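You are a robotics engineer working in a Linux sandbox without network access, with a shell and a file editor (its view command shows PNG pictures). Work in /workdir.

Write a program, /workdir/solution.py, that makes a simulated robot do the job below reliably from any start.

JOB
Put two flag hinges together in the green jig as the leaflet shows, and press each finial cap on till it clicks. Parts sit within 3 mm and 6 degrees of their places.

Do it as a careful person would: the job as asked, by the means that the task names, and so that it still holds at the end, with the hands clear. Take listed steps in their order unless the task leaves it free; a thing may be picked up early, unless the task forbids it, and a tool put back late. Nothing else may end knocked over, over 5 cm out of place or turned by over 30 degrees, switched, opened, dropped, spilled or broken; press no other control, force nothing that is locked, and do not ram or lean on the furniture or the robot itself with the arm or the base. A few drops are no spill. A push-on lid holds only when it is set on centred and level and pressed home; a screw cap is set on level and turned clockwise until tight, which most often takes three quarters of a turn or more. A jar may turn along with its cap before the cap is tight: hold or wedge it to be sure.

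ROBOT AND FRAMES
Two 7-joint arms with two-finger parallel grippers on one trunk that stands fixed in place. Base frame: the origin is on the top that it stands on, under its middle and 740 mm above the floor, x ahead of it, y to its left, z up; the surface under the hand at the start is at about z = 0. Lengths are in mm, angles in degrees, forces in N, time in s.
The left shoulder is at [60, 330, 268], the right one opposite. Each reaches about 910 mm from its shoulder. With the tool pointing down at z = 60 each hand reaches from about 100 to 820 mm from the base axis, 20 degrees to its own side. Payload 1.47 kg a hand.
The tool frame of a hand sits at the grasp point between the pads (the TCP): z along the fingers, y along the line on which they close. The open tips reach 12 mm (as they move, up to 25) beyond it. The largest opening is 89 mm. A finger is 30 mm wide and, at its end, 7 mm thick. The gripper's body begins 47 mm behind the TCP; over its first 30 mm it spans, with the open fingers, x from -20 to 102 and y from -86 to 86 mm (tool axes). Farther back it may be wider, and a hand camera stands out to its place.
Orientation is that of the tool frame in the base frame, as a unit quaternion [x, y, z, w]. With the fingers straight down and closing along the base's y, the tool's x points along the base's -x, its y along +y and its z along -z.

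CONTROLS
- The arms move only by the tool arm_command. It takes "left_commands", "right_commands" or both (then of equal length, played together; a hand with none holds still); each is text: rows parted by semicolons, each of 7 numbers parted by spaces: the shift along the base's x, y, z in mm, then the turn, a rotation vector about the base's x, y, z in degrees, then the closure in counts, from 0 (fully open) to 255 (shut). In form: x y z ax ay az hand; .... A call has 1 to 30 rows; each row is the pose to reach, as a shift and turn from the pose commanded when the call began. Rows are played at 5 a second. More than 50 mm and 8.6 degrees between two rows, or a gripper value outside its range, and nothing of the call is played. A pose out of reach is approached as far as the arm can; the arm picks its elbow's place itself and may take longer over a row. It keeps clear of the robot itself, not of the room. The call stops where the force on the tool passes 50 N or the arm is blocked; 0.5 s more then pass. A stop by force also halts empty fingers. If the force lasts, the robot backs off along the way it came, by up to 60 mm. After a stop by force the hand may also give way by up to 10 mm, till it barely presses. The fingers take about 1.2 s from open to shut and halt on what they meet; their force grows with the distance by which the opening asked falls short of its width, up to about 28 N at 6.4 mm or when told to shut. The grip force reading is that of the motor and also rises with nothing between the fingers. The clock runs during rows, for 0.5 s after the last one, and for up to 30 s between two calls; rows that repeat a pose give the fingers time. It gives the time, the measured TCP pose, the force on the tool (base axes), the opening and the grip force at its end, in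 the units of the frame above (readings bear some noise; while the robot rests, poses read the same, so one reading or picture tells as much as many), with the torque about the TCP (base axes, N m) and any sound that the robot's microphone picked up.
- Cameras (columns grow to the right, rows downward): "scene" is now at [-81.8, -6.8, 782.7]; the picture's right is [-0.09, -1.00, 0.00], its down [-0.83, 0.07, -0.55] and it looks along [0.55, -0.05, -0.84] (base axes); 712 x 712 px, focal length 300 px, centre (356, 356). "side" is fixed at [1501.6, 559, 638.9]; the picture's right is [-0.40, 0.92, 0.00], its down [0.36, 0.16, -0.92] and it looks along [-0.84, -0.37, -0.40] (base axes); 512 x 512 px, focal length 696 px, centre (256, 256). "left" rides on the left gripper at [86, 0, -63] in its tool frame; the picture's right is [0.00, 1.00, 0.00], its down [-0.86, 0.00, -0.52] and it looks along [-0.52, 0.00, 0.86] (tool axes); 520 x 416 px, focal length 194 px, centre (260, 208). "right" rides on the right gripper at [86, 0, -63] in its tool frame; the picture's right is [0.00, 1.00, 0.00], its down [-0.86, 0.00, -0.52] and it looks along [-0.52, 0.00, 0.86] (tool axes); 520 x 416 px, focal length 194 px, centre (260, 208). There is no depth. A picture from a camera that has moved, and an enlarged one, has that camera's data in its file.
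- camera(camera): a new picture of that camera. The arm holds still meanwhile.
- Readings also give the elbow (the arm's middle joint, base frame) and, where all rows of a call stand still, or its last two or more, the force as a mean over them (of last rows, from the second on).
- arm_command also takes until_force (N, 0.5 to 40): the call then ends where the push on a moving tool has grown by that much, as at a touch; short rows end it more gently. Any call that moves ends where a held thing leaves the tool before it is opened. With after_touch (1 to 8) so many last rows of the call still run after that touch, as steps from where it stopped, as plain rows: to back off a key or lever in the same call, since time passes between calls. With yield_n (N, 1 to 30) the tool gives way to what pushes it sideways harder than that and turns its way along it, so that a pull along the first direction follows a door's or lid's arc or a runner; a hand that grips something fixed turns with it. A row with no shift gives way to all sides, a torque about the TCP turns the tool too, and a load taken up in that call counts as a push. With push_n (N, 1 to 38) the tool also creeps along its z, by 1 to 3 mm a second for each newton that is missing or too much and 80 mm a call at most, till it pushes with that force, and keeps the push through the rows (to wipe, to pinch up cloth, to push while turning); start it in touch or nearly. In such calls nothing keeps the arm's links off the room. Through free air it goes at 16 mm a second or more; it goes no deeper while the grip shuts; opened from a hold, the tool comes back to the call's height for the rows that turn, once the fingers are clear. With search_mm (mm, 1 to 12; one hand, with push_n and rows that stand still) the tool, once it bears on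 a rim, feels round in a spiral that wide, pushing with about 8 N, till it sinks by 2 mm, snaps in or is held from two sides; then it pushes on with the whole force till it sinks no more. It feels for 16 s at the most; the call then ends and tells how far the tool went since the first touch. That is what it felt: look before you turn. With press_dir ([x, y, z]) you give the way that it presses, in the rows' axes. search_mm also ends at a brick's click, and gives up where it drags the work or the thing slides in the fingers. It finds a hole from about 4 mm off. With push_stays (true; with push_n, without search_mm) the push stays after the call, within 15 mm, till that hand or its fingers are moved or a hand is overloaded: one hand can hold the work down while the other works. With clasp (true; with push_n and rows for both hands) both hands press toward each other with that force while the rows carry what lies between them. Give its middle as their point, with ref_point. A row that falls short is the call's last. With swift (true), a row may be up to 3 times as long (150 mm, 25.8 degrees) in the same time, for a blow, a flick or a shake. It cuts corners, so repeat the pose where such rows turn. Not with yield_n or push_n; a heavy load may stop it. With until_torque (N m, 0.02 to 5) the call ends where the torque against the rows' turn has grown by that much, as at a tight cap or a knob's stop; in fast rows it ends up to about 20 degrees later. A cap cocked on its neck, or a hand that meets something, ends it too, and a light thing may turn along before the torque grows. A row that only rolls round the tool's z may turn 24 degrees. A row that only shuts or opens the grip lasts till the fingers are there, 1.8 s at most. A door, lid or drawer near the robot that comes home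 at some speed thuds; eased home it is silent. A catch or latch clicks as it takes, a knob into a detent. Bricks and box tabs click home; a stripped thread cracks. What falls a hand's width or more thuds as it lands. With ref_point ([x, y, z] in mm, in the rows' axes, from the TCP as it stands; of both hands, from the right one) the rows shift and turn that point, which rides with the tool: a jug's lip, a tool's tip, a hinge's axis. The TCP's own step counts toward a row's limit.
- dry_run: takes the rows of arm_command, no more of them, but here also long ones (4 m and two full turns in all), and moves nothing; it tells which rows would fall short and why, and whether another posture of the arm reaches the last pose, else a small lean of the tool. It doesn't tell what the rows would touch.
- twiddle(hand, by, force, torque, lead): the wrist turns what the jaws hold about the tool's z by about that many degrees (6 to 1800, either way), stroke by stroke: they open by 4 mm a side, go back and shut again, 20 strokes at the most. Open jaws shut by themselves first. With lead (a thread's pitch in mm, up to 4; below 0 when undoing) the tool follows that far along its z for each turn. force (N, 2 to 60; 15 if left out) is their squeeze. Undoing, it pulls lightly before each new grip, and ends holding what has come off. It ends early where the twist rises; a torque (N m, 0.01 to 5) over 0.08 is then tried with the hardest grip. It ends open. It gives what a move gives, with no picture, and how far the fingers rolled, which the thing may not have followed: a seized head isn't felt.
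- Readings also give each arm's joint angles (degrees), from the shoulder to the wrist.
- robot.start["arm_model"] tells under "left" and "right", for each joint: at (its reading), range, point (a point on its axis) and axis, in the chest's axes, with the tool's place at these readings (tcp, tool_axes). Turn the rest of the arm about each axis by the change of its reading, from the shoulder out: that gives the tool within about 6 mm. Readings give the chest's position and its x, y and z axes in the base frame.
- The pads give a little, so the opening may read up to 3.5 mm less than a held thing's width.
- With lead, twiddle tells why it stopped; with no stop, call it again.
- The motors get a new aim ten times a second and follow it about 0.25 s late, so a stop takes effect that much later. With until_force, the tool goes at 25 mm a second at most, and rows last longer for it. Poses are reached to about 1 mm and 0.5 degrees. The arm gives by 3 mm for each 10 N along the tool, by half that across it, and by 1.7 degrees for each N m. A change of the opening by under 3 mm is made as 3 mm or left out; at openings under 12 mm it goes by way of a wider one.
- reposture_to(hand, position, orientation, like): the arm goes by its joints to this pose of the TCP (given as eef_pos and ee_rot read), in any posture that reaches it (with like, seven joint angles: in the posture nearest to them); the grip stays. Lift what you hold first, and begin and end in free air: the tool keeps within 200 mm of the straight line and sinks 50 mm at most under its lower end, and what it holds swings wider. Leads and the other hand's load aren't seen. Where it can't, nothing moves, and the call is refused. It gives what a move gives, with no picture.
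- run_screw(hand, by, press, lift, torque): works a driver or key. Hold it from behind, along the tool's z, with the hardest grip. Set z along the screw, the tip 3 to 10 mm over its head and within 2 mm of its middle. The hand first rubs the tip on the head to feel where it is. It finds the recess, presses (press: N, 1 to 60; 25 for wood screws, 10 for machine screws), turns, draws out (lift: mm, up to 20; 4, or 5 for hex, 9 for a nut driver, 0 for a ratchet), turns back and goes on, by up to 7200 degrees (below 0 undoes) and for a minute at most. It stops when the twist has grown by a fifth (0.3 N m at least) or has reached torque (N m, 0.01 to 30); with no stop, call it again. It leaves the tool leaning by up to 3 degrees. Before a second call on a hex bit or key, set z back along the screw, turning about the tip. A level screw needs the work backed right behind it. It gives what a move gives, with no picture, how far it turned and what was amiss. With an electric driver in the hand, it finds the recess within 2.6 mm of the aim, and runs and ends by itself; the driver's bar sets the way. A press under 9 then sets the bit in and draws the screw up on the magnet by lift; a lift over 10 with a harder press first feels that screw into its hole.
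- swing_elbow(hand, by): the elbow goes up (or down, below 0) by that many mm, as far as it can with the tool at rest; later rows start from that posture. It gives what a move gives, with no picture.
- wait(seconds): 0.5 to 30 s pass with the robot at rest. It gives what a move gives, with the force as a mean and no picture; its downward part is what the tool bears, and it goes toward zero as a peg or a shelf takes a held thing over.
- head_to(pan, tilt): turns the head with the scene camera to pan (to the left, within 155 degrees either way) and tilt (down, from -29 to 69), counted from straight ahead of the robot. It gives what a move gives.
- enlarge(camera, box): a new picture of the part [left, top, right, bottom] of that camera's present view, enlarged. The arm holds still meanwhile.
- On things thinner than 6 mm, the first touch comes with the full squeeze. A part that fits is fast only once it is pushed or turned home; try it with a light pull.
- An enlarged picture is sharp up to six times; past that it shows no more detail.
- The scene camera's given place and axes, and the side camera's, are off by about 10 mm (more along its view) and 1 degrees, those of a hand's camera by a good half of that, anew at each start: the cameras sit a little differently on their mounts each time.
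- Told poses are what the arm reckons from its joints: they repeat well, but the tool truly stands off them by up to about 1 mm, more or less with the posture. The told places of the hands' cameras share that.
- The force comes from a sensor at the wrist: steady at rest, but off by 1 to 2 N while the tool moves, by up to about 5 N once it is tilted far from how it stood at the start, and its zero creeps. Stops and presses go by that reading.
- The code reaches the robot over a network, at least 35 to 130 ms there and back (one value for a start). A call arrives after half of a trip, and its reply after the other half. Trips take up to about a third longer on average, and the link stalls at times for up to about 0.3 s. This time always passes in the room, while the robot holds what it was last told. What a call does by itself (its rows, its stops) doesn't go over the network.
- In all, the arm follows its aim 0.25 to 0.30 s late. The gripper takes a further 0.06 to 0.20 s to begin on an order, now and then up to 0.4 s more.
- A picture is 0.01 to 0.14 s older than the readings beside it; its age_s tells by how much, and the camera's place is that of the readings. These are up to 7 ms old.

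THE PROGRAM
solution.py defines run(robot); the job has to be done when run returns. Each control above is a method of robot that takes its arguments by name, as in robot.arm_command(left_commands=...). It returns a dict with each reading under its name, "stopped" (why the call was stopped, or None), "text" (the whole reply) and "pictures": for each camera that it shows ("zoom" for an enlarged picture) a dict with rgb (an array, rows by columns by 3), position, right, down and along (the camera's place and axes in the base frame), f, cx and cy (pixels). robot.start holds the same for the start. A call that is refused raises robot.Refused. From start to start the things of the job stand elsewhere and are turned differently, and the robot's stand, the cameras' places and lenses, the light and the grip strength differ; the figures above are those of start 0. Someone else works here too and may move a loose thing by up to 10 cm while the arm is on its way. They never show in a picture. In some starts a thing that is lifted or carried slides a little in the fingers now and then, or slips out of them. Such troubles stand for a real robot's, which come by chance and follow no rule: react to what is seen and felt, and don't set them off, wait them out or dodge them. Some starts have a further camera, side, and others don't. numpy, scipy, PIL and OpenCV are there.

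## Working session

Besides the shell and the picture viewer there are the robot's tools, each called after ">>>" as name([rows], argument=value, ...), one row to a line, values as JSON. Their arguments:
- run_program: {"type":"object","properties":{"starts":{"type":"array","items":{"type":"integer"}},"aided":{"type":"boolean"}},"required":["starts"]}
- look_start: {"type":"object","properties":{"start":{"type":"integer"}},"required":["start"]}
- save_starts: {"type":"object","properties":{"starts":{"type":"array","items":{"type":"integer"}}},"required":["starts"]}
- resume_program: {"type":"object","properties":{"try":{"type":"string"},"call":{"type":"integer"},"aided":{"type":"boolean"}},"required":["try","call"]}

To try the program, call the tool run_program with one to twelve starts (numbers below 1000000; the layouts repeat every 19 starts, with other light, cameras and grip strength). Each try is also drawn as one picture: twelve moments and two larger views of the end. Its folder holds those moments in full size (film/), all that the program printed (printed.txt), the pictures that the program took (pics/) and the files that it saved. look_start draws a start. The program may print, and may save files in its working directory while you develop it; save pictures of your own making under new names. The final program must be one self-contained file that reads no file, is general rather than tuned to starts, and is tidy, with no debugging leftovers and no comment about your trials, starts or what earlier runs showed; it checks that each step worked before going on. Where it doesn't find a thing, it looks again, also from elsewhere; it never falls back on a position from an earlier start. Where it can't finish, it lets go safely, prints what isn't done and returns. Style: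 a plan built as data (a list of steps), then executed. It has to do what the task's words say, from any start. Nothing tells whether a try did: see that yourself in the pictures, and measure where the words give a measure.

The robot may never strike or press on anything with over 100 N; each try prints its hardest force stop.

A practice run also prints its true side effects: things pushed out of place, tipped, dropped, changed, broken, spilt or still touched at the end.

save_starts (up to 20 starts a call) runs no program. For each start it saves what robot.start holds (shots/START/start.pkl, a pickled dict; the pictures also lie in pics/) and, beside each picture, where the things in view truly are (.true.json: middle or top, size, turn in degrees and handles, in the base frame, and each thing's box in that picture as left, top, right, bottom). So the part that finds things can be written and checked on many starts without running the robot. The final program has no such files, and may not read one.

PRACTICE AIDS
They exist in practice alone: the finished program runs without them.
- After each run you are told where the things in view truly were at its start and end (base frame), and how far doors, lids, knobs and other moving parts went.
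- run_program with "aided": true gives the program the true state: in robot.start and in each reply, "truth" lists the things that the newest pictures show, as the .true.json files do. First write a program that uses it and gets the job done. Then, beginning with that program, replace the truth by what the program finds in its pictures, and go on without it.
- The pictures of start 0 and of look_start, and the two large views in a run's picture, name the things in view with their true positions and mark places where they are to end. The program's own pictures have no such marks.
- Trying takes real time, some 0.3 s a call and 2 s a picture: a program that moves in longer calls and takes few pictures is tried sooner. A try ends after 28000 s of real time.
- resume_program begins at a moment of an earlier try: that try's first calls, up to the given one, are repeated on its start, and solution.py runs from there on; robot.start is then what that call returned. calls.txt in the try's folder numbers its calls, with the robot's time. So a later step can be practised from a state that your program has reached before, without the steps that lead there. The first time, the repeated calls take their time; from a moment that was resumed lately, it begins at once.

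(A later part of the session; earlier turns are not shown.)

```bash
cd /workdir; cat src/pz_job.py
```

```text
# ---------------------------------------------------------------- the job

GOOD_ENOUGH = (14, 30, 75)      # the costs under which no further route of one, two or three transfers is looked for


@dataclass(frozen=True)
class Seat:
    """A part's place in one of the two hinges."""
    name: str
    kind: Kind
    bottom: float           # the height of its underside
    floor: float            # the fingers stay over this height
    flag: float             # degrees from pointing outward
    end: int                # 0 or 1: at which end of the jig

    def __str__(self):
        return f"{self.name} of hinge {self.end + 1}"

    @property
    def depth(self):
        return (JIG_TOP if self.kind is PIN else PIN_TIP) - self.bottom

    def at(self, jig):
        height = self.bottom + self.kind.height / 2
        return jig.at @ turn(Z, 180 * self.end) @ shift(SOCKET_X, 0, height) @ turn(Z, self.flag)

    def goal(self, jig):
        poses = self.at(jig) @ (SPINS if self.kind.round else SPINS[:1])
        return Goal(poses, self.floor, self.depth)


LAYERS = [("pin", PIN, SOCKET_FLOOR, 40, 0), ("lower leaf", LEAF, 18, 36, 0), ("thrust ring", RING, 58, 50, 0),
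          ("upper leaf", LEAF, 66, 84, 180), ("washer", WASHER, 106, 100, 0), ("cap", CAP, 112, 102, 0)]
SEATS = [Seat(*layer, end) for layer in LAYERS for end in (0, 1)]
LAST_SEATS = {seat.kind: seat for seat in SEATS}


class Fitter:
    """Does the steps of the plan."""

    def __init__(self, robot):
        self.rig, self.bench = Rig(robot), Bench()
        self.mover = Mover(self.rig, self.bench)
        self.lookout, self.planner = Lookout(self.mover), Planner(self.mover)
        self.hands = Hands(self.planner)
        self.clicked = set()    # the seats whose parts clicked as they were put there

    def aim(self, arm, seat):
        """How far off its known place the socket or the tip of the pin is seen."""
        place = seat.at(self.bench.jig)[:3, 3]
        if seat.kind is PIN:
            mark, point = self.bench.jig, place * [1, 1, 0] + JIG_TOP * Z
        else:
            mark = self.bench.mounted[SEATS[seat.end]]
            point = carry(mark.at, (PIN.height / 2 - 4) * Z)
        view = arm.view(point, 24)
        view.robot_parts.append(arm.load.placed(arm.at @ arm.load.at))
        seen = fit_closely(view, mark, ACROSS_ONLY, self.bench.besides(mark))
        log("aim", seen.middle - mark.middle, "%.2f" % seen.score)
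        if seen.score < 0.3 or seen.offset_from(mark) > 5:
            seen = mark
        return (carry(seen.at @ inverse(mark.at), point) - place) * [1, 1, 0]

    def best_route(self, seat):
        """The first transfer of the best route by which a part can get to a seat, or None."""
        goal = seat.goal(self.bench.jig)
        parts = sorted(self.bench.loose(seat.kind), key=lambda part: distance(part.at, goal.poses[0]))
        parts = [part for part in parts if np.linalg.norm((part.at - goal.poses[0])[:2, 3]) < 9] or parts
        best = None
        for (hops, good_enough), part in itertools.product(enumerate(GOOD_ENOUGH, 1), parts):
            if not best or best.cost > good_enough:
                best = cheapest([best, self.planner.route(part, goal, hops)])
        return best

    def aside(self, part):
        """A transfer that puts a part down on a free spot, at best one from which it goes to a seat; or None."""
        goal = LAST_SEATS[part.kind].goal(self.bench.jig)
        return self.planner.route(part, goal, 2) or next(self.planner.stops(part), None)

    def next_transfer(self, seat):
        """Takes a part toward a seat, or else moves one that keeps a hand from doing so."""
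        transfer, due = self.best_route(seat), self.bench.loose(seat.kind)
        for other in self.bench.loose(*PARTS):
            if not transfer and any(0 < distance(part.at, other.at) < 130 for part in due):
                with self.bench.supposing(without=[other]):
                    helps = self.best_route(seat)
                transfer = helps and self.aside(other)
        if not transfer:
            for part in due:
                self.lookout.examine(part)
            raise Trouble(f"no {seat.kind.name} " + ("can be taken there" if due else "is found"))
        return transfer

    def will_be_shut_in(self, part):
        """Whether the hinges, as far as they are built by then, will keep the hands from a part."""
        seat, jig = LAST_SEATS[part.kind], self.bench.jig
        if jig.clearance(part.middle[None])[0] > 110:
            return False
        with self.bench.supposing(also=[Thing(other.kind, other.at(jig)) for other in SEATS[:SEATS.index(seat)]]):
            return not (self.planner.route(part, seat.goal(jig), 1) or any(self.planner.stops(part)))

    def find_on_pin(self, seat):
        """Looks from two sides for a part at a seat or higher up its pin; notes it if it is there."""
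        due, others = Thing(seat.kind, seat.at(self.bench.jig)), self.bench.things
        views = self.lookout.views_of(due.at[:3, 3], 280, 100)
        coarse = [view.shrunk(2) for view in views]
        rises, angles = np.arange(0, seat.depth + 1, 4), np.arange(0, 360, 360 if seat.kind.round else 7.5)
        guesses = [due.placed(lifted(due.at, rise) @ turn(Z, angle)) for rise, angle in grid(rises, angles)]
        tip, half = lifted(due.at, PIN_TIP - due.at[2, 3]), seat.kind.height / 2
        guesses += [due.placed(tip @ turn(Z, angle) @ turn(Y, cocked) @ shift(z=half - sunk))
                    for angle, cocked, sunk in grid(np.arange(0, 360, 30), (10, 20, 30), (2, 5.5))]
        guesses = guesses[:1] + sorted(guesses[1:], key=lambda guess: -agreement(coarse, guess, others))[:30]

        def fitted(guess, blurs):
            part = guess.placed(guess.at)
            fit(views, {part: COCKED if is_leaning(guess) else THREADED}, others, blurs=(*blurs, 3, 2, 1.5, 1))
            return part

        part = max((fitted(guess, blurs) for guess in guesses for blurs in ((), (6, 4))),
                   key=lambda part: agreement(views, part, others) - 0.08 * is_leaning(part))
        part.score = agreement(coarse, part, others)
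        log("on pin", desc(part), part.score, part.offset_from(due))
        if part.score > 0.5 and any(has_its_colour(view, part) for view in views):
            self.bench.things.append(part)
            if part.offset_from(due) < HOME:
                self.bench.mounted[seat] = part

    def check_seat(self, arm, seat, part):
        """Sees that a part that was let go is in its seat."""
        seen = fit_closely(arm.view(part.middle, part.shape.radius + 12), part, ACROSS, self.bench.things)
        log("check", seen.middle - part.middle, rotation_vector(part.at, seen.at), "%.2f" % seen.score)
        if seen.score > 0.5 and seen.offset_from(part) < 2 and part.lowest < seat.bottom + HOME:
            self.bench.things.append(part)
            self.bench.mounted[seat] = part
        else:
            self.find_on_pin(seat)
        if seat not in self.bench.mounted:
            raise Trouble(f"the {seat.name} is not seen in its place")

    def carry_out(self, transfer, seat=None):
        """Makes a transfer. If it goes wrong, empties the hand and finds out where the part now is."""
        arm, part = transfer.arm, transfer.part
        log_transfer(transfer)
        try:
            self.hands.pick(transfer)
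            if transfer.goal.depth:
                due = self.hands.put(arm, transfer.goal, transfer.put, lambda: self.aim(arm, seat))
                self.check_seat(arm, seat, due)
            else:
                self.lookout.examined.add(self.hands.put_by(arm, transfer.goal, transfer.put))
        except Trouble:
            log("TROUBLE", __import__("sys").exc_info()[1])
            place = arm.at[:3, 3]
            if part in self.bench.things:
                place = part.middle
                self.planner.failures += [transfer.pick.at] * (part not in self.hands.unseen)
                self.lookout.examine(part)
            elif arm.holds():
                self.planner.failures.append(transfer.put.at)
                self.lookout.examine(self.hands.set_down(arm))
            elif arm.load:
                arm.load = None
                if transfer.goal.depth and np.linalg.norm((place - transfer.end[:3, 3])[:2]) < 70:
                    self.find_on_pin(seat)
            self.lookout.take_stock([part.kind], place)
            raise

    def put_aside(self, parts):
        for part in parts:
            transfer = part in self.bench.things and self.aside(part)
            if transfer:
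                self.carry_out(transfer)

    def empty_hands(self):
        for arm in self.rig.arms:
            if arm.load:
                kind, place = arm.load.kind, arm.at[:3, 3]
                if arm.holds():
                    self.lookout.examine(self.hands.set_down(arm))
                arm.load = None
                self.lookout.take_stock([kind], place)

    def get_bearings(self):
        self.lookout.get_bearings()

    def find_parts(self):
        self.lookout.take_stock(PARTS, self.bench.jig.middle)

    def make_room(self):
        self.put_aside(self.bench.on_jig())
        self.put_aside(filter(self.will_be_shut_in, self.bench.loose(LEAF, RING, WASHER, CAP)))

    def search_for(self, seat):
        """Looks at a seat and all over the bench as long as no part is known that is there or could go there."""
        searches = [lambda: self.find_on_pin(seat), lambda: self.lookout.take_stock([seat.kind], self.bench.jig.middle)]
        searches *= 2
        while seat not in self.bench.mounted and not self.bench.loose(seat.kind):
            if not searches:
                raise Lost(f"no {seat.kind.name} is found")
            with suppress(Trouble):
                searches.pop(0)()

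    def mount(self, seat):
        for _ in range(7):
            self.search_for(seat)
            if seat in self.bench.mounted:
                return
            self.put_aside(self.bench.on_jig())
            clicks = self.rig.clicks
            self.carry_out(self.next_transfer(seat), seat)
            if seat in self.bench.mounted and self.rig.clicks > clicks:
                self.clicked.add(seat)
        raise Trouble(f"the {seat.name} gets no nearer to its place")

    def press(self, seat):
        self.mount(seat)
        cap, clicks = self.bench.mounted[seat], self.rig.clicks
        if seat in self.clicked:
            return
        if not self.hands.press(cap):
            del self.bench.mounted[seat]
            self.lookout.examine(cap)
            raise Trouble("the cap is not felt on its pin")
        if self.rig.clicks == clicks:
            raise Trouble("the cap did not click")

    def look_over(self, end):
        """Sees from two sides that all the parts of a hinge are in their places."""
        seats = [seat for seat in SEATS if seat.end == end and seat.kind is not PIN]
        views = self.lookout.views_of(SEATS[end].at(self.bench.jig)[:3, 3] + 15 * Z, 300, 85)
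        for seat in seats:
            part = self.bench.mounted[seat]
            seen = [fit_closely(view, part, ACROSS, self.bench.besides(part)) for view in views]
            log("over", seat.name, ["%.2f %.1f" % (one.score, one.offset_from(part)) for one in seen])
            if not any(one.score > 0.3 and one.offset_from(part) < HOME for one in seen):
                raise Trouble(f"the {seat.name} is not seen in its place")

    def stand_clear(self):
        """Empties the hands and takes them out of the way."""
        with suppress(Trouble):
            self.empty_hands()
        for arm in self.rig.arms:
            self.mover.park(arm)


@dataclass(frozen=True)
class Step:
    """One step of the plan; its action checks its own work, and raises Trouble where that fell short."""
    title: str
    action: Callable
    arguments: tuple = ()
    tries: int = 8


PLAN = [
    Step("find the jig and set up the cameras", Fitter.get_bearings, tries=2),
    Step("find the parts", Fitter.find_parts, tries=2),
    Step("make room for the hinges", Fitter.make_room),
    *(Step(f"put the {seat} in its place", Fitter.mount, (seat,)) for seat in SEATS),
    *(Step(f"press the {seat} on till it clicks", Fitter.press, (seat,), 4) for seat in SEATS if seat.kind is CAP),
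    *(Step(f"see that hinge {end + 1} is whole", Fitter.look_over, (end,), 2) for end in (0, 1)),
]


def perform(fitter, step):
    """Tries a step till it works, or has failed too often; tells whether it worked."""
    for _ in range(step.tries):
        log_step(fitter, step)
        try:
            fitter.empty_hands()
            step.action(fitter, *step.arguments)
            return True
        except (Trouble, fitter.rig.robot.Refused, np.linalg.LinAlgError) as trouble:
            print(f"Trying to {step.title}: {trouble}.")
            if isinstance(trouble, Lost):
                break
    return False


def run(robot):
    fitter, steps = Fitter(robot), list(PLAN)
    while steps and perform(fitter, steps[0]):
        steps.pop(0)
    fitter.stand_clear()
    print("\n".join(f"Not done: {step.title}." for step in steps) or "Both hinges are together and capped.")
```

```bash
cd /workdir; ls runs | tail -15; cat runs/036_start106/printed.txt; ls runs/036_start106 | head; cat dev/pics.py; cat dev/tools.py
```

```text
032_start87
032_start94
033_start100
033_start95
033_start96
033_start97
033_start99
035_start100
036_start101
036_start102
036_start103
036_start104
036_start105
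036_start106
037_start105
Trying to put the thrust ring of hinge 1 in its place: the thrust ring is not seen where it was.
Trying to put the thrust ring of hinge 1 in its place: the thrust ring has slipped out of the fingers.
Trying to put the thrust ring of hinge 2 in its place: the thrust ring has slipped out of the fingers.
Trying to put the upper leaf of hinge 2 in its place: the right arm has no clear way.
Trying to put the upper leaf of hinge 2 in its place: the leaf has slipped out of the fingers.
Trying to put the upper leaf of hinge 2 in its place: no leaf can be taken there.
Trying to put the upper leaf of hinge 2 in its place: no leaf can be taken there.
Trying to put the upper leaf of hinge 2 in its place: no leaf can be taken there.
Trying to put the upper leaf of hinge 2 in its place: no leaf can be taken there.
Trying to put the upper leaf of hinge 2 in its place: no leaf can be taken there.
Trying to put the upper leaf of hinge 2 in its place: no leaf can be taken there.
Not done: put the upper leaf of hinge 2 in its place.
Not done: put the washer of hinge 1 in its place.
Not done: put the washer of hinge 2 in its place.
Not done: put the cap of hinge 1 in its place.
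Not done: put the cap of hinge 2 in its place.
Not done: press the cap of hinge 1 on till it clicks.
Not done: press the cap of hinge 2 on till it clicks.
Not done: see that hinge 1 is whole.
Not done: see that hinge 2 is whole.
calls.txt
film
film.png
pics
printed.txt
solution.py
exec(open('/workdir/dev/lib.py').read())
class Pics:
    "calibration of a final-build run from its pictures alone"
    def __init__(s,run,jig):
        s.d=f'/workdir/runs/{run}/pics/'; s.st=pickle.load(open(glob.glob('/workdir/runs/032_*')[0]+'/rec.pkl','rb')); s.F=Fitter(Fake(s.st)); s.arms=s.F.rig.arms
        Z_=sorted(int(os.path.basename(f)[:-9]) for f in glob.glob(s.d+'*_zoom.png'))
        for i,a in enumerate(s.arms):
            print(a.side,fit_mount([a.in_hand(s.view(n,i),[]) for n in Z_[4*i:4*i+4]],[obstacle(FINGER,finger_frames(g)[k%2]) for k,g in enumerate((22,22,88.8,88.8))]))
        s.J=J=Thing(JIG,level_poses(np.array([jig],float))[0])
        for k,a in enumerate(sorted(s.arms,key=lambda a:-np.linalg.norm(a.chain.shoulder-J.middle))):
            vs=[s.view(n,s.arms.index(a)) for n in Z_[8+3*k:11+3*k]]
            fit(vs,{J:ON_TOP_NEARLY},(),{a.mount:SWIVEL},blurs=(8,6,5,4,3,3,2,2,1.5,1.5,1,1)); print(a.side,six(J.at),'%.2f'%agreement(vs,J),six(a.mount.error))
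            J.at=level_poses(np.array([[*J.at[:2,3],heading(J.at[:,0])]]))[0]
    def view(s,n,i): return load(s.d+f'{n:03d}_zoom',s.arms[i].mount)
import json,sys,glob,numpy as np
d=glob.glob(f'/workdir/runs/{sys.argv[1]}')[0]
for f in sorted(glob.glob(d+'/pics/*.json'),key=lambda f:int(f.split('/')[-1].split('_')[0])):
    n=int(f.split('/')[-1].split('_')[0])
    if not int(sys.argv[2])<=n<=int(sys.argv[3]): continue
    j=json.load(open(f))
    R=np.array([j[k] for k in ('right','down','along')]).T@np.array([[0,1,0],[-.857,0,-.516],[-.516,0,.857]])
    p=np.array(j['position'])-R@[86,0,-63]
    print(n,p.round(1),'z',R[:,2].round(2),'x',R[:,0].round(2),'tilt %.0f'%np.degrees(np.arccos(-R[2,2])))
```

```bash
cd /workdir; cat src/p6_motion.py; cat /tmp/f.py
```

```text
# ---------------------------------------------------------------- moving clear of things

SPARE = 22.0            # the room that a hand keeps on its way through the air
HIGH = 500.0            # a TCP height from which a hand overlooks all that stands on the table


@lru_cache(maxsize=64)
def hand_cloud(gap):
    return Cloud(*hand_points(gap))


def hand_points(gap):
    fingers = np.concatenate([carry(at, FINGER.skin(5)) for at in finger_frames(gap)])
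    return (fingers, 0.0), (gripper_shape(gap).skin(10), 4.0), (BRACKET, 2.0)


class Mover:
    """Finds postures and ways that keep an arm clear of the things on the bench, and goes them."""

    def __init__(self, rig, bench):
        self.rig, self.bench = rig, bench
        self.working = list(rig.arms)                           # the arms that are not parked
        self.parked = {arm: arm.body() for arm in rig.arms}     # each arm where it rests
        self.balked = None                                      # the arm whose last way was cut short
        self.random = np.random.default_rng(0)
        swept = Shape(1).tube(118, -55, 60).tube(70, -110, 0)   # by a shoulder as it turns
        self.shoulders = {arm: obstacle(swept, pose(arm.chain.shoulder)) for arm in rig.arms}

    def obstacles(self, arm):
        """All that is in this arm's way while the other one is parked."""
        return [*TRUNK, HEAD, *self.parked[self.rig.other(arm)], *self.bench.things]

    def hand_room(self, arm, cloud, poses, enough):
        return cloud.room(np.asarray(poses), [self.shoulders[arm], *self.obstacles(arm)], enough)

    def link_room(self, arm, joints):
        """The room round beads all along the arm, for each posture."""
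        spine = arm.chain.spine(joints)
        beads = np.concatenate([spine[:1], *(spine[:-1] + np.diff(spine, axis=0) * k / 3 for k in (1, 2, 3))])
        return np.minimum(clearance(beads, self.obstacles(arm), 100), 100).T - LINK_RADIUS

    def stop_room(self, arm, joints):
        """The least room round an arm that swings to each posture.

        The robot turns the shoulder as it likes where the upper arm is upright, or the wrist is over the shoulder.
        """
        room = self.link_room(arm, joints).min(1)
        slack = np.interp(np.abs(joints[:, 1:2]), (3, 5, 9), (35, 15, 0)) * [1, 0, -1, 0, 0, 0, 0]
        loose = slack[:, 0] > 0
        for way in (-1, 1) if loose.any() else ():
            room[loose] = np.minimum(room[loose], self.link_room(arm, (joints + way * slack)[loose]).min(1) + 10)
        return np.minimum(room, np.linalg.norm(arm.chain.to_wrist(joints), axis=1) - 110)

    def postures(self, arm, poses, costs):
        """Those poses that the arm can take, the cheapest first: pose, joints and cost."""
        within = np.linalg.norm(poses[:, :3] @ [0, 0, -247, 1] - arm.chain.shoulder, axis=1) < 720
        poses, costs = poses[within], costs[within]
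        if not len(poses):
            return
        for swings in ((0,), (-45, 45), (-85, 85)):
            every = np.concatenate([poses] * len(swings))
            joints, reached = arm.chain.solve(every, np.concatenate([arm.chain.seeds(poses, s) for s in swings]))
            if not reached.any():
                continue
            every, joints = every[reached], joints[reached]
            room, inward = self.stop_room(arm, joints), arm.chain.facing(joints)
            margin = np.minimum(joints - arm.chain.low, arm.chain.high - joints).min(1)
            total = (np.tile(costs, len(swings))[reached] + np.abs(joints - arm.joints).max(1) / 120
                     + np.abs(joints[:, 2]) / 30 + np.maximum(15 - margin, 0) / 8 + np.maximum(35 - room, 0) / 10
                     + np.maximum(inward - 85, 0) / 3)
            for i in np.argsort(total):
                if room[i] > 14 and inward[i] < 120:
                    yield every[i], joints[i], total[i]

    def follow(self, arm, poses, joints):
        """The postures for poses near one that the arm takes with these joints; None if one is out of reach."""
        found, reached = arm.chain.solve(np.asarray(poses), np.tile(joints, (len(poses), 1)))
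        good = reached.all() and np.abs(found - joints).max() < 60 and self.stop_room(arm, found).min() > 10
        return found if good else None

    def is_clear(self, arm, cloud, stops):
        """Whether the way by the joints through these postures is clear."""
        if len(stops) > 2 and self.stop_room(arm, np.array(stops[1:-1])).min() < 10:
            return False
        joints = np.concatenate([np.linspace(a, b, int((np.abs(b - a) / [2, 2, 2, 2, 4, 4, 6]).max()) + 2)
                                 for a, b in zip(stops, stops[1:])])
        room = self.link_room(arm, joints)
        if (room < np.minimum(np.minimum(room[0], room[-1]) - 2, SPARE)).any():
            return False
        poses = arm.chain.forward(joints)[0]
        gone = np.cumsum(np.linalg.norm(np.diff(poses[:, :3, 3], axis=0, prepend=poses[:1, :3, 3]), axis=1))
        room = self.hand_room(arm, cloud, poses, SPARE + 10)
        first, last = (min(0.7 * end, end - 1) for end in room[[0, -1]])
        return (room >= np.minimum(np.minimum(first + 0.1 * gone, last + 0.1 * (gone[-1] - gone)), SPARE)).all()

    @staticmethod
    def raised(arm, joints, height, stiff=2):
        """A posture like this one with the hand at least so high, drawn in where it has to be."""
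        at = arm.chain.forward(joints[None])[0][0]
        if at[2, 3] > height - 20:
            return []
        inward = unit((arm.chain.shoulder - at[:3, 3]) * [1, 1, 0])
        poses = np.array([pose((height - at[2, 3]) * Z + drawn * inward) @ at for drawn in (0, 50, -50, 120, -120)])
        found, reached = arm.chain.solve(poses, np.tile(joints, (len(poses), 1)), stiff)
        return list(found[reached][:1])

    @staticmethod
    def upright(facing, roll):
        """The posture that faces so many degrees inward with the hand high, drawn in and pointing down."""
        return np.array([np.clip(facing, -160, 90), -34, 0, 111, 0, 103, roll])

    def ways(self, arm, start, goal):
        """Ways from one posture to another, the lowest first."""
        for height in (0, 150, 200, 250, 320, 390, 460):
            up, down = self.raised(arm, start, height), self.raised(arm, goal, height)
            if up or down or not height:
                yield [start, *up, *down, goal]
        for first, last in itertools.product((0, 250, 400), repeat=2):
            up, down = self.raised(arm, start, first), self.raised(arm, goal, last)
            over = [self.upright(arm.chain.facing(joints[None])[0], joints[6]) for joints in (start, goal)]
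            yield [start, *up, *over, *down, goal]

    def detour(self, arm, cloud, start, goal):
        """Grows clear ways out of two postures at random, low ones first, till two join; None if they do not."""
        random, trees = self.random, ([[start]], [[goal]])
        top = arm.chain.forward(np.array([start, goal]))[0][:, 2, 3].max()
        for side, ceiling in zip(itertools.cycle((0, 1)), np.linspace(250, 800, 1500)):
            mine, others = trees[side], trees[1 - side]
            way, other = mine[random.integers(len(mine))], others[random.integers(len(others))]
            step = random.uniform(0, 0.6) * (other[-1] - way[-1]) + random.normal(0, [14, 14, 5, 14, 20, 20, 30])
            joints = np.clip(way[-1] + random.uniform(0.3, 1) * step, arm.chain.low, arm.chain.high)
            at = arm.chain.forward(joints[None])[0]
            if (at[0, 2, 3] < max(ceiling, top) and self.stop_room(arm, joints[None])[0] > SPARE
                    and self.hand_room(arm, cloud, at, SPARE + 11)[0] > SPARE + 10
                    and self.is_clear(arm, cloud, [way[-1], joints])):
                count = next(i for i, stop in enumerate(way, 1) if self.is_clear(arm, cloud, [stop, joints]))
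                mine.append([*way[:count], joints])
                other = min(others, key=lambda other: np.abs(other[-1] - joints).max())
                if self.is_clear(arm, cloud, [joints, other[-1]]):
                    return (mine[-1] + other[::-1])[::1 - 2 * side]
        return None

    def hop(self, arm, joints, target=None):
        """Swings to a posture; where the robot refuses that, by shorter swings, or at last gently along a line."""
        target = arm.chain.forward(joints[None])[0][0] if target is None else target
        size = np.abs(joints - arm.joints)
        stopped = REFUSED if size[0] > 80 else arm.swing(joints, target)
        if stopped == REFUSED and size.max() > 16:
            self.hop(arm, (arm.joints + joints) / 2)
            if np.abs(joints - arm.joints).max() < 0.8 * size.max():
                return self.hop(arm, joints, target)
        elif stopped == REFUSED:
            stopped = arm.line(target, until_force=8) or distance(arm.at, target) > 10 and "it fell short"
            log("LINE instead", stopped)
        if stopped:
            raise Trouble(f"the {arm.side} arm stopped on its way: {stopped}")

    def go(self, arm, target, joints):
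        """Takes the hand through the air to a pose, in about this posture."""
        groups = list(hand_points(round(arm.gap)))
        if arm.load:
            groups.append((carry(arm.load.at, arm.load.shape.skin(8)), 0.0))
        cloud = Cloud(*groups)
        usual = () if self.balked is arm else self.ways(arm, arm.joints, joints)
        stops = next((way for way in usual if self.is_clear(arm, cloud, way)), None)
        stops = stops or self.detour(arm, cloud, arm.joints, joints)
        self.balked = arm if stops else None
        if not stops:
            raise Trouble(f"the {arm.side} arm has no clear way")
        for stop in stops[1:-1]:
            self.hop(arm, stop)
        self.hop(arm, joints, target)
        self.balked = None

    def take_posture(self, arm, joints):
        self.go(arm, arm.chain.forward(joints[None])[0][0], joints)

    def roll(self, arm, angle):
        """Turns the last joint alone."""
        if abs(angle - arm.joints[6]) > 10:
            self.take_posture(arm, np.append(arm.joints[:6], angle))

    def rise(self, arm):
        """Lifts a hand over all that may stand on the table, with no turn of the shoulder."""
        for joints in self.raised(arm, arm.joints, HIGH, stiff=0):
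            self.take_posture(arm, joints)
        self.parked[arm] = arm.body()

    def park(self, arm):
        """Rests an arm high up, turned as far to its own side as there is room."""
        if arm not in self.working:
            return
        needed = min(self.link_room(arm, arm.joints[None]).min(), SPARE)
        for facing in (-100, -75, -50, -30, -10, 10):
            joints = self.upright(facing, np.clip(arm.joints[6], -90, 90))
            with suppress(Trouble):
                if self.link_room(arm, joints[None]).min() >= needed:
                    self.take_posture(arm, joints)
                    break
        self.working.remove(arm)
        self.parked[arm] = arm.body()

    def travel(self, arm, target, joints):
        """Parks the other arm and takes this one to a pose."""
        self.park(self.rig.other(arm))
        self.working = [arm]
        self.go(arm, target, joints)

    def lookouts(self, arm, point, away, shun):
        """Poses from which the hand's camera sees a point from so far, with what each costs."""
        sights = [(turn(Z, azimuth) @ turn(Y, lean))[:3, 2] for lean, count in ((0, 1), (18, 6), (34, 8), (50, 10))
                  for azimuth in np.arange(count) * 360 / count]
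        poses, costs = [], []
        for sight in sights:
            eye = point + away * sight
            ring = point + 30 * sight + 25 * np.array([X, -X, Y, -Y, 0 * X])
            hidden = np.any([thing.hides(ring, eye) for thing in self.obstacles(arm)], 0).mean()
            stale = sum(angle_between(sight, old - point) < 20 for old in shun)
            for spin in range(0, 360, 45):
                poses.append(frame(eye, -sight, turn(Z, spin)[:3, 0]) @ turn(Y, 8) @ pose(-arm.camera[:3, 3]))
                costs.append(angle_between(sight, Z) / 10 + 12 * hidden + 6 * stale)
        poses, costs = np.array(poses), np.array(costs)
        clear = self.hand_room(arm, hand_cloud(round(arm.gap)), poses, SPARE + 1) > SPARE
        return poses[clear], costs[clear] + 3 * (arm not in self.working)

    def face(self, point, away, shun=(), arms=()):
        """Brings a hand's camera to bear on a point, if it can from elsewhere than the eyes to shun."""
        options = [(cost, arm, target, joints) for arm in arms or self.rig.arms for target, joints, cost in
                   itertools.islice(self.postures(arm, *self.lookouts(arm, point, away, shun)), 2)]
        for _, arm, target, joints in sorted(options, key=lambda option: option[0]):
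            with suppress(Trouble):
                self.travel(arm, target, joints)
                return arm
        raise Trouble("no camera can be brought to bear on the place")
__name__='x'
exec(open('/workdir/dev/e_plan.py').read())
F=offline(10); B=F.bench; J=B.jig
B.things=B.all(*FIXTURES)
for s in SEATS[:11]: B.mounted[s]=Thing(s.kind,s.at(J)); B.things.append(B.mounted[s])
b=B.all(PIN_BOARD)[0]; b.at=level_poses(np.array([[174,33,-69.6]]))[0]
c=Thing(CAP,shift(68,68.2,8.7)@turn(Z,4)@turn(Y,90)); c.at=squared_up(c,5); B.things.append(c)
for x in (68,71):
    c.at[0,3]=x; F.planner.failures=[]
    for k in range(3):
        t=F.best_route(SEATS[11])
        if not t: print('none'); break
        cl=closing_cloud(t.grip.pinch.width,t.grip.opening)
        print(x,t.arm.side,t.grip.pinch.width,t.grip.opening,t.pick.at[:3,3],t.pick.at[:3,2],'cost %.0f'%t.cost,'room',cl.room(np.array([backed(t.pick.at,k) for k in (0,5,10,20,30)]),[b],9),flush=True); F.planner.failures.append(t.pick.at)
for p,z,x in (((102.9,71.1,58.8),(-.71,-.05,-.71),(-.71,-.05,.71)),((109.6,72,48.7),(-.87,-.06,-.5),(-.5,-.04,.87))):
    at=frame(np.array(p),np.array(z),np.array(x)); print(closing_cloud(18,29).room(np.array([backed(at,-k) for k in (0,10,20,30,40)]),[b],9))
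```

```bash
cd /workdir; cat dev/lib.py; cat dev/e_plan.py; cat dev/pp.py; grep -c . runs/036_start106/calls.txt; ls runs/036_start106/pics | wc -l
```

```text
import glob,json,pickle,sys,os,time
for _f in sorted(glob.glob('/workdir/src/p*.py')): exec(compile(open(_f).read(),_f,'exec'))
exec(open('/workdir/dev/rec.py').read())
np.set_printoptions(precision=2,suppress=True,linewidth=170)
def load(path,mount,parts=()):
    c=json.load(open(path+'.json')); c['rgb']=cv2.imread(path+'.png')[...,::-1]
    return View(c,mount,parts)
def draw(view,things,others=(),k=1,gamma=.8,label=None):
    im=cv2.resize(view.rgb[...,::-1],None,fx=k,fy=k,interpolation=cv2.INTER_CUBIC); im=(255*(im/255.)**gamma).astype(np.uint8)
    for t in things:
        P,px,n,w=view.outline(t,view.screens(t,[*things,*others]))
        if not len(px): continue
        m,tr=view.misfit(px,n,1.0)
        for p,a,b in zip(px,m,tr):
            q=((p+.5)*k-.5)
            cv2.circle(im,(int(q[0]*16),int(q[1]*16)),14,(0,255,0) if b>.5 and abs(a)<1 else (0,0,255),-1,cv2.LINE_AA,4)
    if label: cv2.putText(im,label,(4,14),0,.5,(0,255,255),1)
    return im
def sheet(ims,cols,out='/workdir/dev/v.png'):
    H=max(i.shape[0] for i in ims);W=max(i.shape[1] for i in ims)
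    ims=[np.pad(i,((0,H-i.shape[0]),(0,W-i.shape[1]),(0,0))) for i in ims]
    while len(ims)%cols: ims.append(ims[0]*0)
    cv2.imwrite(out,np.vstack([np.hstack(ims[i:i+cols]) for i in range(0,len(ims),cols)]))
def six(T): return np.r_[T[:3,3],Rotation.from_matrix(T[:3,:3]).as_rotvec(degrees=True)]
def fitdims(views,thing,build,dims,free,blur=1.0,others=()):
    "one Gauss-Newton step on the named dimensions"
    A=[];B=[];W=[]
    sh=build(**dims); sh2=[build(**{**dims,k:dims[k]+1e-4}) for k in free]
    for v in views:
        eye=carry(inverse(thing.at),v.eye)
        P,T,seen=sh.edges(eye); P=carry(thing.at,P);T=T@thing.at[:3,:3].T
        seen&=v.sees(P,others)
        if not seen.any(): continue
        px=v.project(P[seen]); n=unit(v.project(P[seen]+.1*T[seen])-px)[:,::-1]*[1,-1]
        m,tr=v.misfit(px,n,blur)
        A.append(np.stack([((v.project(carry(thing.at,s.edges(eye)[0][seen]))-px)*n).sum(1)/1e-4 for s in sh2],1));B.append(m);W.append(tr)
    A,B,W=map(np.concatenate,(A,B,W))
    d=np.linalg.solve((A.T*W)@A+np.eye(len(free))*1.,(A.T*W)@B)
    for k,x in zip(free,d): dims[k]+=x
    thing.shape=build(**dims)
    return np.sqrt((W*B*B).sum()/W.sum())
def show(d): print({k:round(float(v),2) for k,v in d.items()})
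def truth_of(s):
    out={}
    for f in glob.glob(f'/workdir/shots/{s%19}/pics/*.true.json')+glob.glob(f'/workdir/shots/{s%19+19}/pics/*.true.json'):
        j=json.load(open(f))
        for t in (j if isinstance(j,list) else j['things']): out[(t['name'],*np.round(np.array(t['centre'])/3))]=t
    return list(out.values())
def records(d):
    f=open(d+'/rec.pkl','rb'); start=pickle.load(f); R=[]
    while True:
        try: R.append(pickle.load(f))
        except EOFError: return start,R
def unslim(r): return {**r,'pictures':{k:{**p,'rgb':cv2.imdecode(p['rgb'],1)} for k,p in r.get('pictures',{}).items()}}
class Fake:
    class Refused(Exception): pass
    def __init__(s,start): s.start=start
def views_of(d,want=None):
    "rig and {call number: View (with .arm,.tool,.gap,.truth,.joints)}"
    start,R=records(d); rig=Rig(Fake(start)); V={}; n=start.get('first',0)
    for name,kw,r in R:
        if isinstance(r,str): continue
        n+=1
        if name in('camera','enlarge'):
            if want is not None and n not in want: continue
            arm={a.side:a for a in rig.arms}.get(kw['camera'])
            v=View(list(unslim(r)['pictures'].values())[0],arm.mount if arm else Mount(),rig.bodies() if arm else ())
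            v.arm=arm; v.truth=r.get('truth'); v.n=n; v.whole=name=='camera'
            if arm: v.tool=arm.at; v.gap=arm.gap; v.joints=arm.joints
            V[n]=v
        else: rig.readings.update(r)
    return rig,V
def rundir(s): return sorted(glob.glob(f'/workdir/runs/*_start{s}'))[-1]
def calib(V,rig):
    out=[]
    for arm in rig.arms:
        vs=[v for v in V.values() if v.arm is arm and not v.whole][:4]
        for v in vs: v.robot_parts=[]; v.told=arm.camera
        F=[obstacle(FINGER,finger_frames(v.gap)[i%2]) for i,v in enumerate(vs)]
        out.append(fit_mount(vs,F)); arm.F=F
        for v in vs: del V[v.n]
    return np.array(out)
def true_things(V):
    T={}
    for v in V.values():
        for t in v.truth or (): T[(t['name'],*np.round(np.array(t['centre'])/4))]=t
    return list(T.values())
def survey_data(s):
    "calibrated tiles and a bench with the fixtures (cached)"
    rig,V=views_of(glob.glob(f'/workdir/runs/00[89]_start{s}')[0]); TT=true_things(V); f=f'/tmp/sv{s}.pkl'
    FX=(JIG,LEAFLET,PIN_BOARD,LEAF_BOARD); b=Bench()
    W=[v for v in V.values() if v.arm and v.whole]; T=[V[v.n+1] for v in W]
    if not os.path.exists(f):
        calib(V,rig)
        J=b.find_fixture(W,JIG,np.array([250,0]),600); b.things.append(J)
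        fit(T,{J:ON_TOP_NEARLY},mounts={a.mount:SWIVEL for a in rig.arms},blurs=(6,5,4,3,3,2,2,1.5,1.5,1,1))
        for k,nm in zip(FX[1:],('hinge pair','pin board','leaf board')):
            t=[t for t in TT if nm in t['name']][-1]; B=Thing(k,level_poses(np.array([[*t['centre'][:2],t['yaw']]]))[0]); fit(W+T,{B:ON_TOP},b.things); b.things.append(B)
        fit(T,{t:ON_TOP for t in b.tops},mounts={a.mount:SWIVEL for a in rig.arms})
        pickle.dump(([a.mount.error for a in rig.arms],[t.at for t in b.things]),open(f,'wb'))
    E,A=pickle.load(open(f,'rb'))
    for a,e in zip(rig.arms,E): a.mount.error=e
    for v in T: v.__dict__.pop('free',None)
    b.things=[Thing(k,a) for k,a in zip(FX,A)]
    return b,T,[t for t in TT if KN.get(t['name']) in PARTS]
def at_state(run,n,want=None,state_run=None):
    "Fitter in a saved state, and the run's views on its mounts"
    d=f'/workdir/runs/{run}'; rig,V=views_of(d,want); F=Fitter(rig.robot); load_state(F,f'/workdir/runs/{state_run or run}/state_{n}.pkl')
    for a,b in zip(rig.arms,F.rig.arms): a.mount.error=b.mount.error
    return F,V
def draw_strays(v,things,extra=()):
    S=Strays(v,things); im=draw(v,[*things,*extra]); im[S.edges]=(255,255,0); return im
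def crop(v,im,p,r,k=1,size=250):
    c=(v.project(np.array(p,float))+.5)*k-.5; z=size/(2*r*v.scale(np.array(p,float))*k)
    return cv2.warpAffine(im,np.array([[z,0,size/2-z*c[0]],[0,z,size/2-z*c[1]]]),(size,size),flags=cv2.INTER_CUBIC)
def state(run,n):
    d=glob.glob(f'/workdir/runs/{run}*')[0]; st=pickle.load(open(d+'/rec.pkl','rb')); F=Fitter(Fake(st)); load_state(F,f'{d}/state_{n}.pkl'); return F
def loads(run,kinds=None):
    "(n, in-hand view, load, true centre in the tool frame, truth, tool)"
    d=f'/workdir/runs/{run}'; L=[]; f=open(d+'/loads.pkl','rb')
    while True:
        try: L.append(pickle.load(f))
        except EOFError: break
    L=[l for l in L if not kinds or l[1] in kinds]
    F,V=at_state(run,max(int(x.split('_')[-1][:-4]) for x in glob.glob(d+'/state_*')),{l[0] for l in L}); out=[]
    for n,k,at,w in L:
        v=V[n]; t=Thing(ALLK[k],at); c=[x for x in v.truth or () if KN.get(x['name']) is t.kind]
        x=min(c,key=lambda x:np.linalg.norm(x['centre']-carry(v.tool,t.middle)),default=None)
        out.append((n,v.arm.in_hand(v,[obstacle(gripper_shape(round(w))),*(obstacle(FINGER,a) for a in finger_frames(w))]),t,x and carry(inverse(v.tool),x['centre']),x,v.tool))
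    return out
def plan_view(F,c,r=200,size=500,extra=()):
    im=np.full((size,size,3),255,np.uint8); k=size/2/r
    def dots(P,col):
        for p in P: cv2.circle(im,(int(size/2-(p[1]-c[1])*k),int(size/2-(p[0]-c[0])*k)),1,col,-1)
    for t in [*F.mover.shoulders.values(),*TRUNK]: dots(carry(t.at,t.shape.skin(8)),(200,200,200))
    for t in F.bench.things: dots(carry(t.at,t.shape.skin(4)),(0,0,255) if t.kind in PARTS else (0,150,0))
    for P in extra: dots(P,(255,0,0))
    return im
def last(r): return max(int(x.split('_')[-1][:-4]) for x in glob.glob(f'/workdir/runs/{r}/state_*'))
def why(F,part,goal,top=14):
    from collections import Counter
    grips,pick=F.planner.picks(part,goal); M=F.mover; C=Counter()
    for g in grips:
        at=part.at@g.at; cloud=closing_cloud(g.pinch.width,g.opening)
        for arm in F.rig.arms:
            obs=[M.shoulders[arm],*M.obstacles(arm)]; r=[cloud.room(at[None],[o],3)[0] for o in obs]; i=int(np.argmin(r))
            if cloud.room(at[None],[],3)[0]<-.6: w='table'
            elif r[i]<-.6: w=f'{obs[i].kind.name}{i}'
            elif pick(g,arm): w='OK '+arm.side
            elif not any(True for _ in M.postures(arm,at[None],np.zeros(1))): w='no posture'
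            else: w='sweep'
            C[(g.pinch.width,w)]+=1
    print(sorted(C.items()))
def texts(run,*N):
    f=open(f'/workdir/runs/{run}/rec.pkl','rb'); pickle.load(f); n=0
    while n<max(N):
        r=pickle.load(f); n+= not isinstance(r[2],str)
        if n in N and not isinstance(r[2],str):
            h=r[1].get('hand') or ('left' if 'left_commands' in r[1] else 'right')
            print(n,r[0],h,r[2].get(h+'_eef_pos'),r[2].get(h+'_joint angles'),[l for l in r[2]['text'].split('\n') if not l.startswith(('left_','right_','time_s','chest','head pan')) and 'joints allow' not in l])
def timeline(run,name,tol=2.5,lo=0,hi=1e9):
    f=open(f'/workdir/runs/{run}/rec.pkl','rb'); pickle.load(f); n=0; seen=[]
    while n<hi:
        try: r=pickle.load(f)
        except EOFError: break
        if isinstance(r[2],str): continue
        n+=1
        for t in r[2].get('truth') or ():
            if name in t['name'] and all(np.linalg.norm(np.subtract(t['centre'],c))>tol for c in seen):
                seen.append(t['centre'])
                if n>=lo: print(n,r[0][:4],t['centre'],t.get('yaw'),t.get('tilt'),end='; ')
    print()
exec(open('/workdir/dev/lib.py').read())
def offline(s):
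    for d in sorted(glob.glob('/workdir/runs/*_start*'))[::-1]:
        if int(d.split('start')[-1])%19!=s: continue
        for f in sorted(glob.glob(d+'/state_*.pkl'),key=lambda x:int(x.split('_')[-1][:-4])):
            if pickle.load(open(f,'rb'))['extra'] in(2,3) or '/012_' in f:
                F=Fitter(Fake(pickle.load(open(d+'/rec.pkl','rb')))); load_state(F,f)
                for a in F.rig.arms:
                    q=F.mover.upright(-100.,0); at=a.chain.forward(q[None])[0][0]
                    F.rig.readings.update({a.side+'_joint angles':q,a.side+'_eef_pos':at[:3,3],a.side+'_ee_rot':Rotation.from_matrix(at[:3,:3]).as_quat()}); F.mover.parked[a]=a.body()
                return F
def pretend(F):
    def carry_out(t,seat=None):
        print(f'{t.arm.side[0]}:{t.part.kind.name[-4:]}{"" if t.goal.depth else "*%g"%t.grip.pinch.width}/{t.cost:.0f}',end=' ',flush=True); t.part.at=t.end; t.part.at=squared_up(t.part,1)
        if t.goal.depth: F.bench.mounted[seat]=t.part
    F.carry_out=carry_out
if __name__=='__main__':
  for s in map(int,sys.argv[1:]):
    F=offline(s); pretend(F); print(s,end=': '); t0=time.time()
    try:
        F.make_room()
        for seat in SEATS: F.mount(seat)
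    except Trouble as e: print('FAIL',e,end=' ')
    print('%.0fs'%(time.time()-t0))
import sys,glob
from PIL import Image, ImageDraw
d=glob.glob(f'/workdir/runs/{sys.argv[1]}')[0]
fs=[]
for n in sys.argv[2:]:
    fs+=glob.glob(f'{d}/pics/{int(n):03d}_*.png')
W=Image.new('RGB',(1400,350*((len(fs)+3)//4)))
for i,f in enumerate(fs):
    im=Image.open(f).convert('RGB').resize((350,350)); ImageDraw.Draw(im).text((4,4),f.split('/')[-1],fill='yellow'); W.paste(im,(i%4*350,i//4*350))
W.save('/workdir/dev/v.png')
1154
994
```

View /workdir/runs/036_start106/film.png

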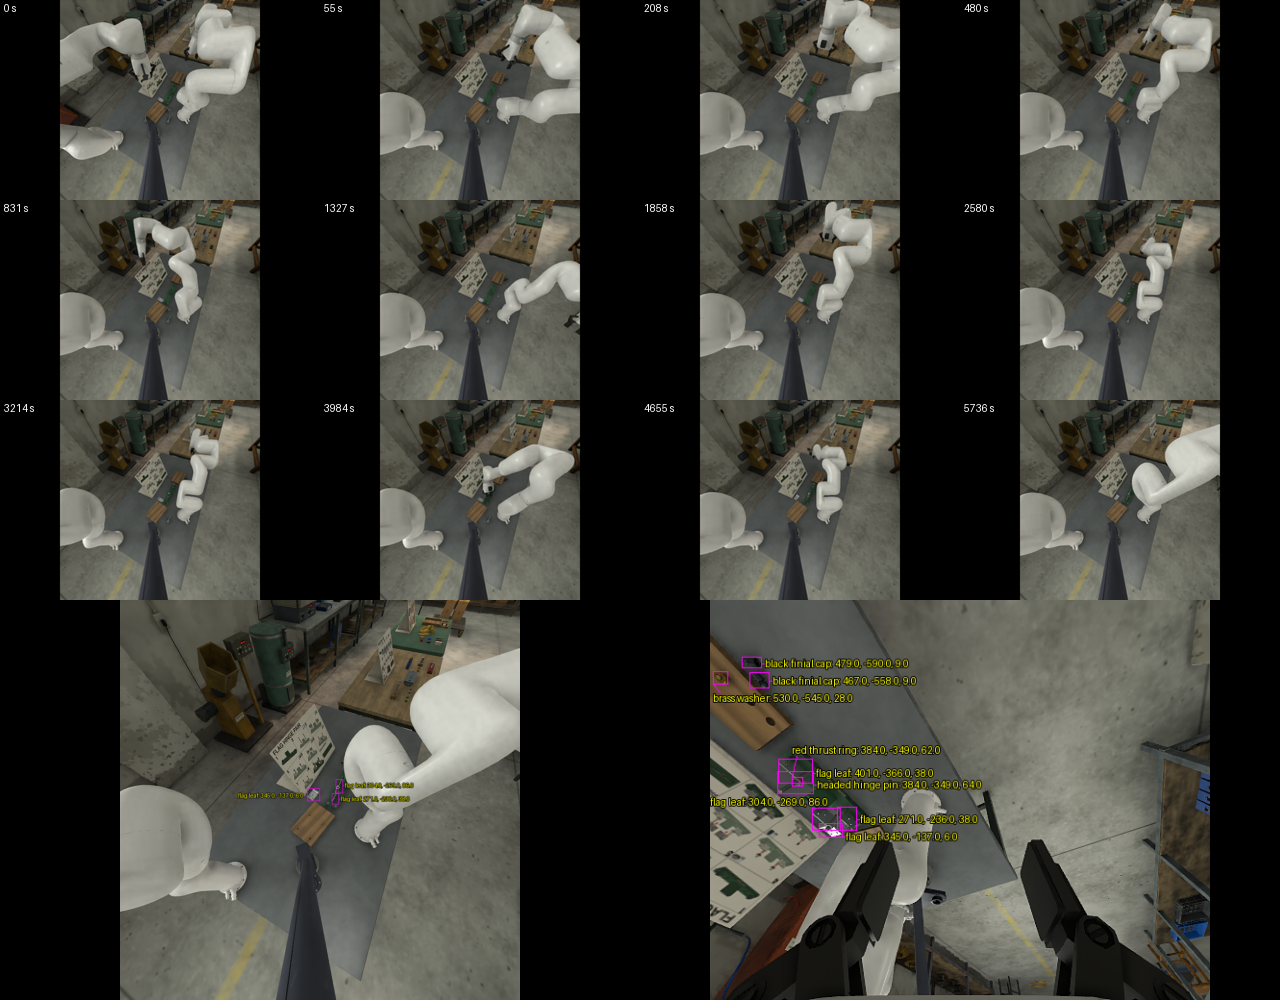

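```bash
cd /workdir; export OMP_NUM_THREADS=1; sed -n 1,75p runs/036_start106/calls.txt | cut -c1-130; grep -n "def view" -A22 src/p5_robot.py
```

```text
1 1.5 s reposture_to
2 2.9 s reposture_to
3 4.7 s arm_command
4 4.8 s enlarge
5 4.9 s enlarge
6 6.7 s arm_command
7 6.8 s enlarge
8 6.9 s enlarge
9 9.1 s arm_command
10 9.2 s enlarge
11 9.3 s enlarge
12 11.1 s arm_command
13 11.1 s enlarge
14 11.2 s enlarge
15 11.8 s camera
16 15.0 s reposture_to
17 15.1 s camera
18 18.3 s reposture_to
19 18.4 s camera
20 19.7 s reposture_to
21 19.8 s camera
22 23.1 s reposture_to
23 23.1 s camera
24 26.4 s reposture_to
25 26.4 s camera
26 37.5 s reposture_to
27 40.2 s reposture_to
28 40.3 s enlarge
29 43.1 s reposture_to
30 43.2 s enlarge
31 45.3 s reposture_to
32 45.4 s enlarge
33 48.8 s reposture_to
34 51.7 s reposture_to
35 54.9 s reposture_to
36 55.0 s enlarge
37 57.6 s reposture_to
38 57.7 s enlarge
39 59.8 s reposture_to
40 61.4 s reposture_to
41 61.5 s enlarge
42 63.6 s reposture_to
43 65.4 s reposture_to
44 65.5 s enlarge
45 67.1 s reposture_to
46 67.2 s enlarge
47 99.8 s reposture_to
48 101.6 s reposture_to
49 101.7 s enlarge
50 104.4 s reposture_to
51 104.4 s enlarge
52 136.1 s reposture_to
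53 136.1 s enlarge
54 136.2 s enlarge
55 136.3 s enlarge
56 138.7 s reposture_to
57 138.8 s enlarge
58 171.3 s reposture_to
59 172.9 s reposture_to
60 173.0 s enlarge
61 173.1 s enlarge
62 175.6 s reposture_to
63 175.7 s enlarge
64 208.1 s reposture_to
65 208.2 s enlarge
66 238.2 s enlarge
67 269.9 s reposture_to
68 269.9 s enlarge
69 272.2 s reposture_to
70 272.3 s enlarge
71 304.6 s reposture_to
72 306.7 s reposture_to
73 306.8 s enlarge
74 309.2 s reposture_to
75 309.3 s enlarge
187:    def view(self, point=None, radius=None):
188-        """A picture from the hand's camera: all of it, or enlarged to so many mm round a point."""
189-        if point is None:
190-            picture = self.rig.robot.camera(camera=self.side)["pictures"][self.side]
191-        else:
192-            whole = self.whole_view()
193-            half = whole.size / 2 * np.clip(2 * radius * whole.scale(point) / whole.size[1], 1 / 6, 1)
194-            middle = np.clip(whole.project(point), half, whole.size - half)
195-            box = np.round([*(middle - half), *(middle + half)]).astype(int).tolist()
196-            picture = self.rig.robot.enlarge(camera=self.side, box=box)["pictures"]["zoom"]
197-        return View(picture, self.mount, self.rig.bodies())
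198-
199-    def in_hand(self, view, robot_parts):
200-        """The same view in the tool's frame."""
201-        return View(seen_from(view.picture, self.camera), self.mount, robot_parts)
202-
203-
204-class Rig:
205-    """The robot, with its latest readings."""
206-
207-    def __init__(self, robot):
208-        self.robot = robot
209-        self.readings = dict(robot.start)
```

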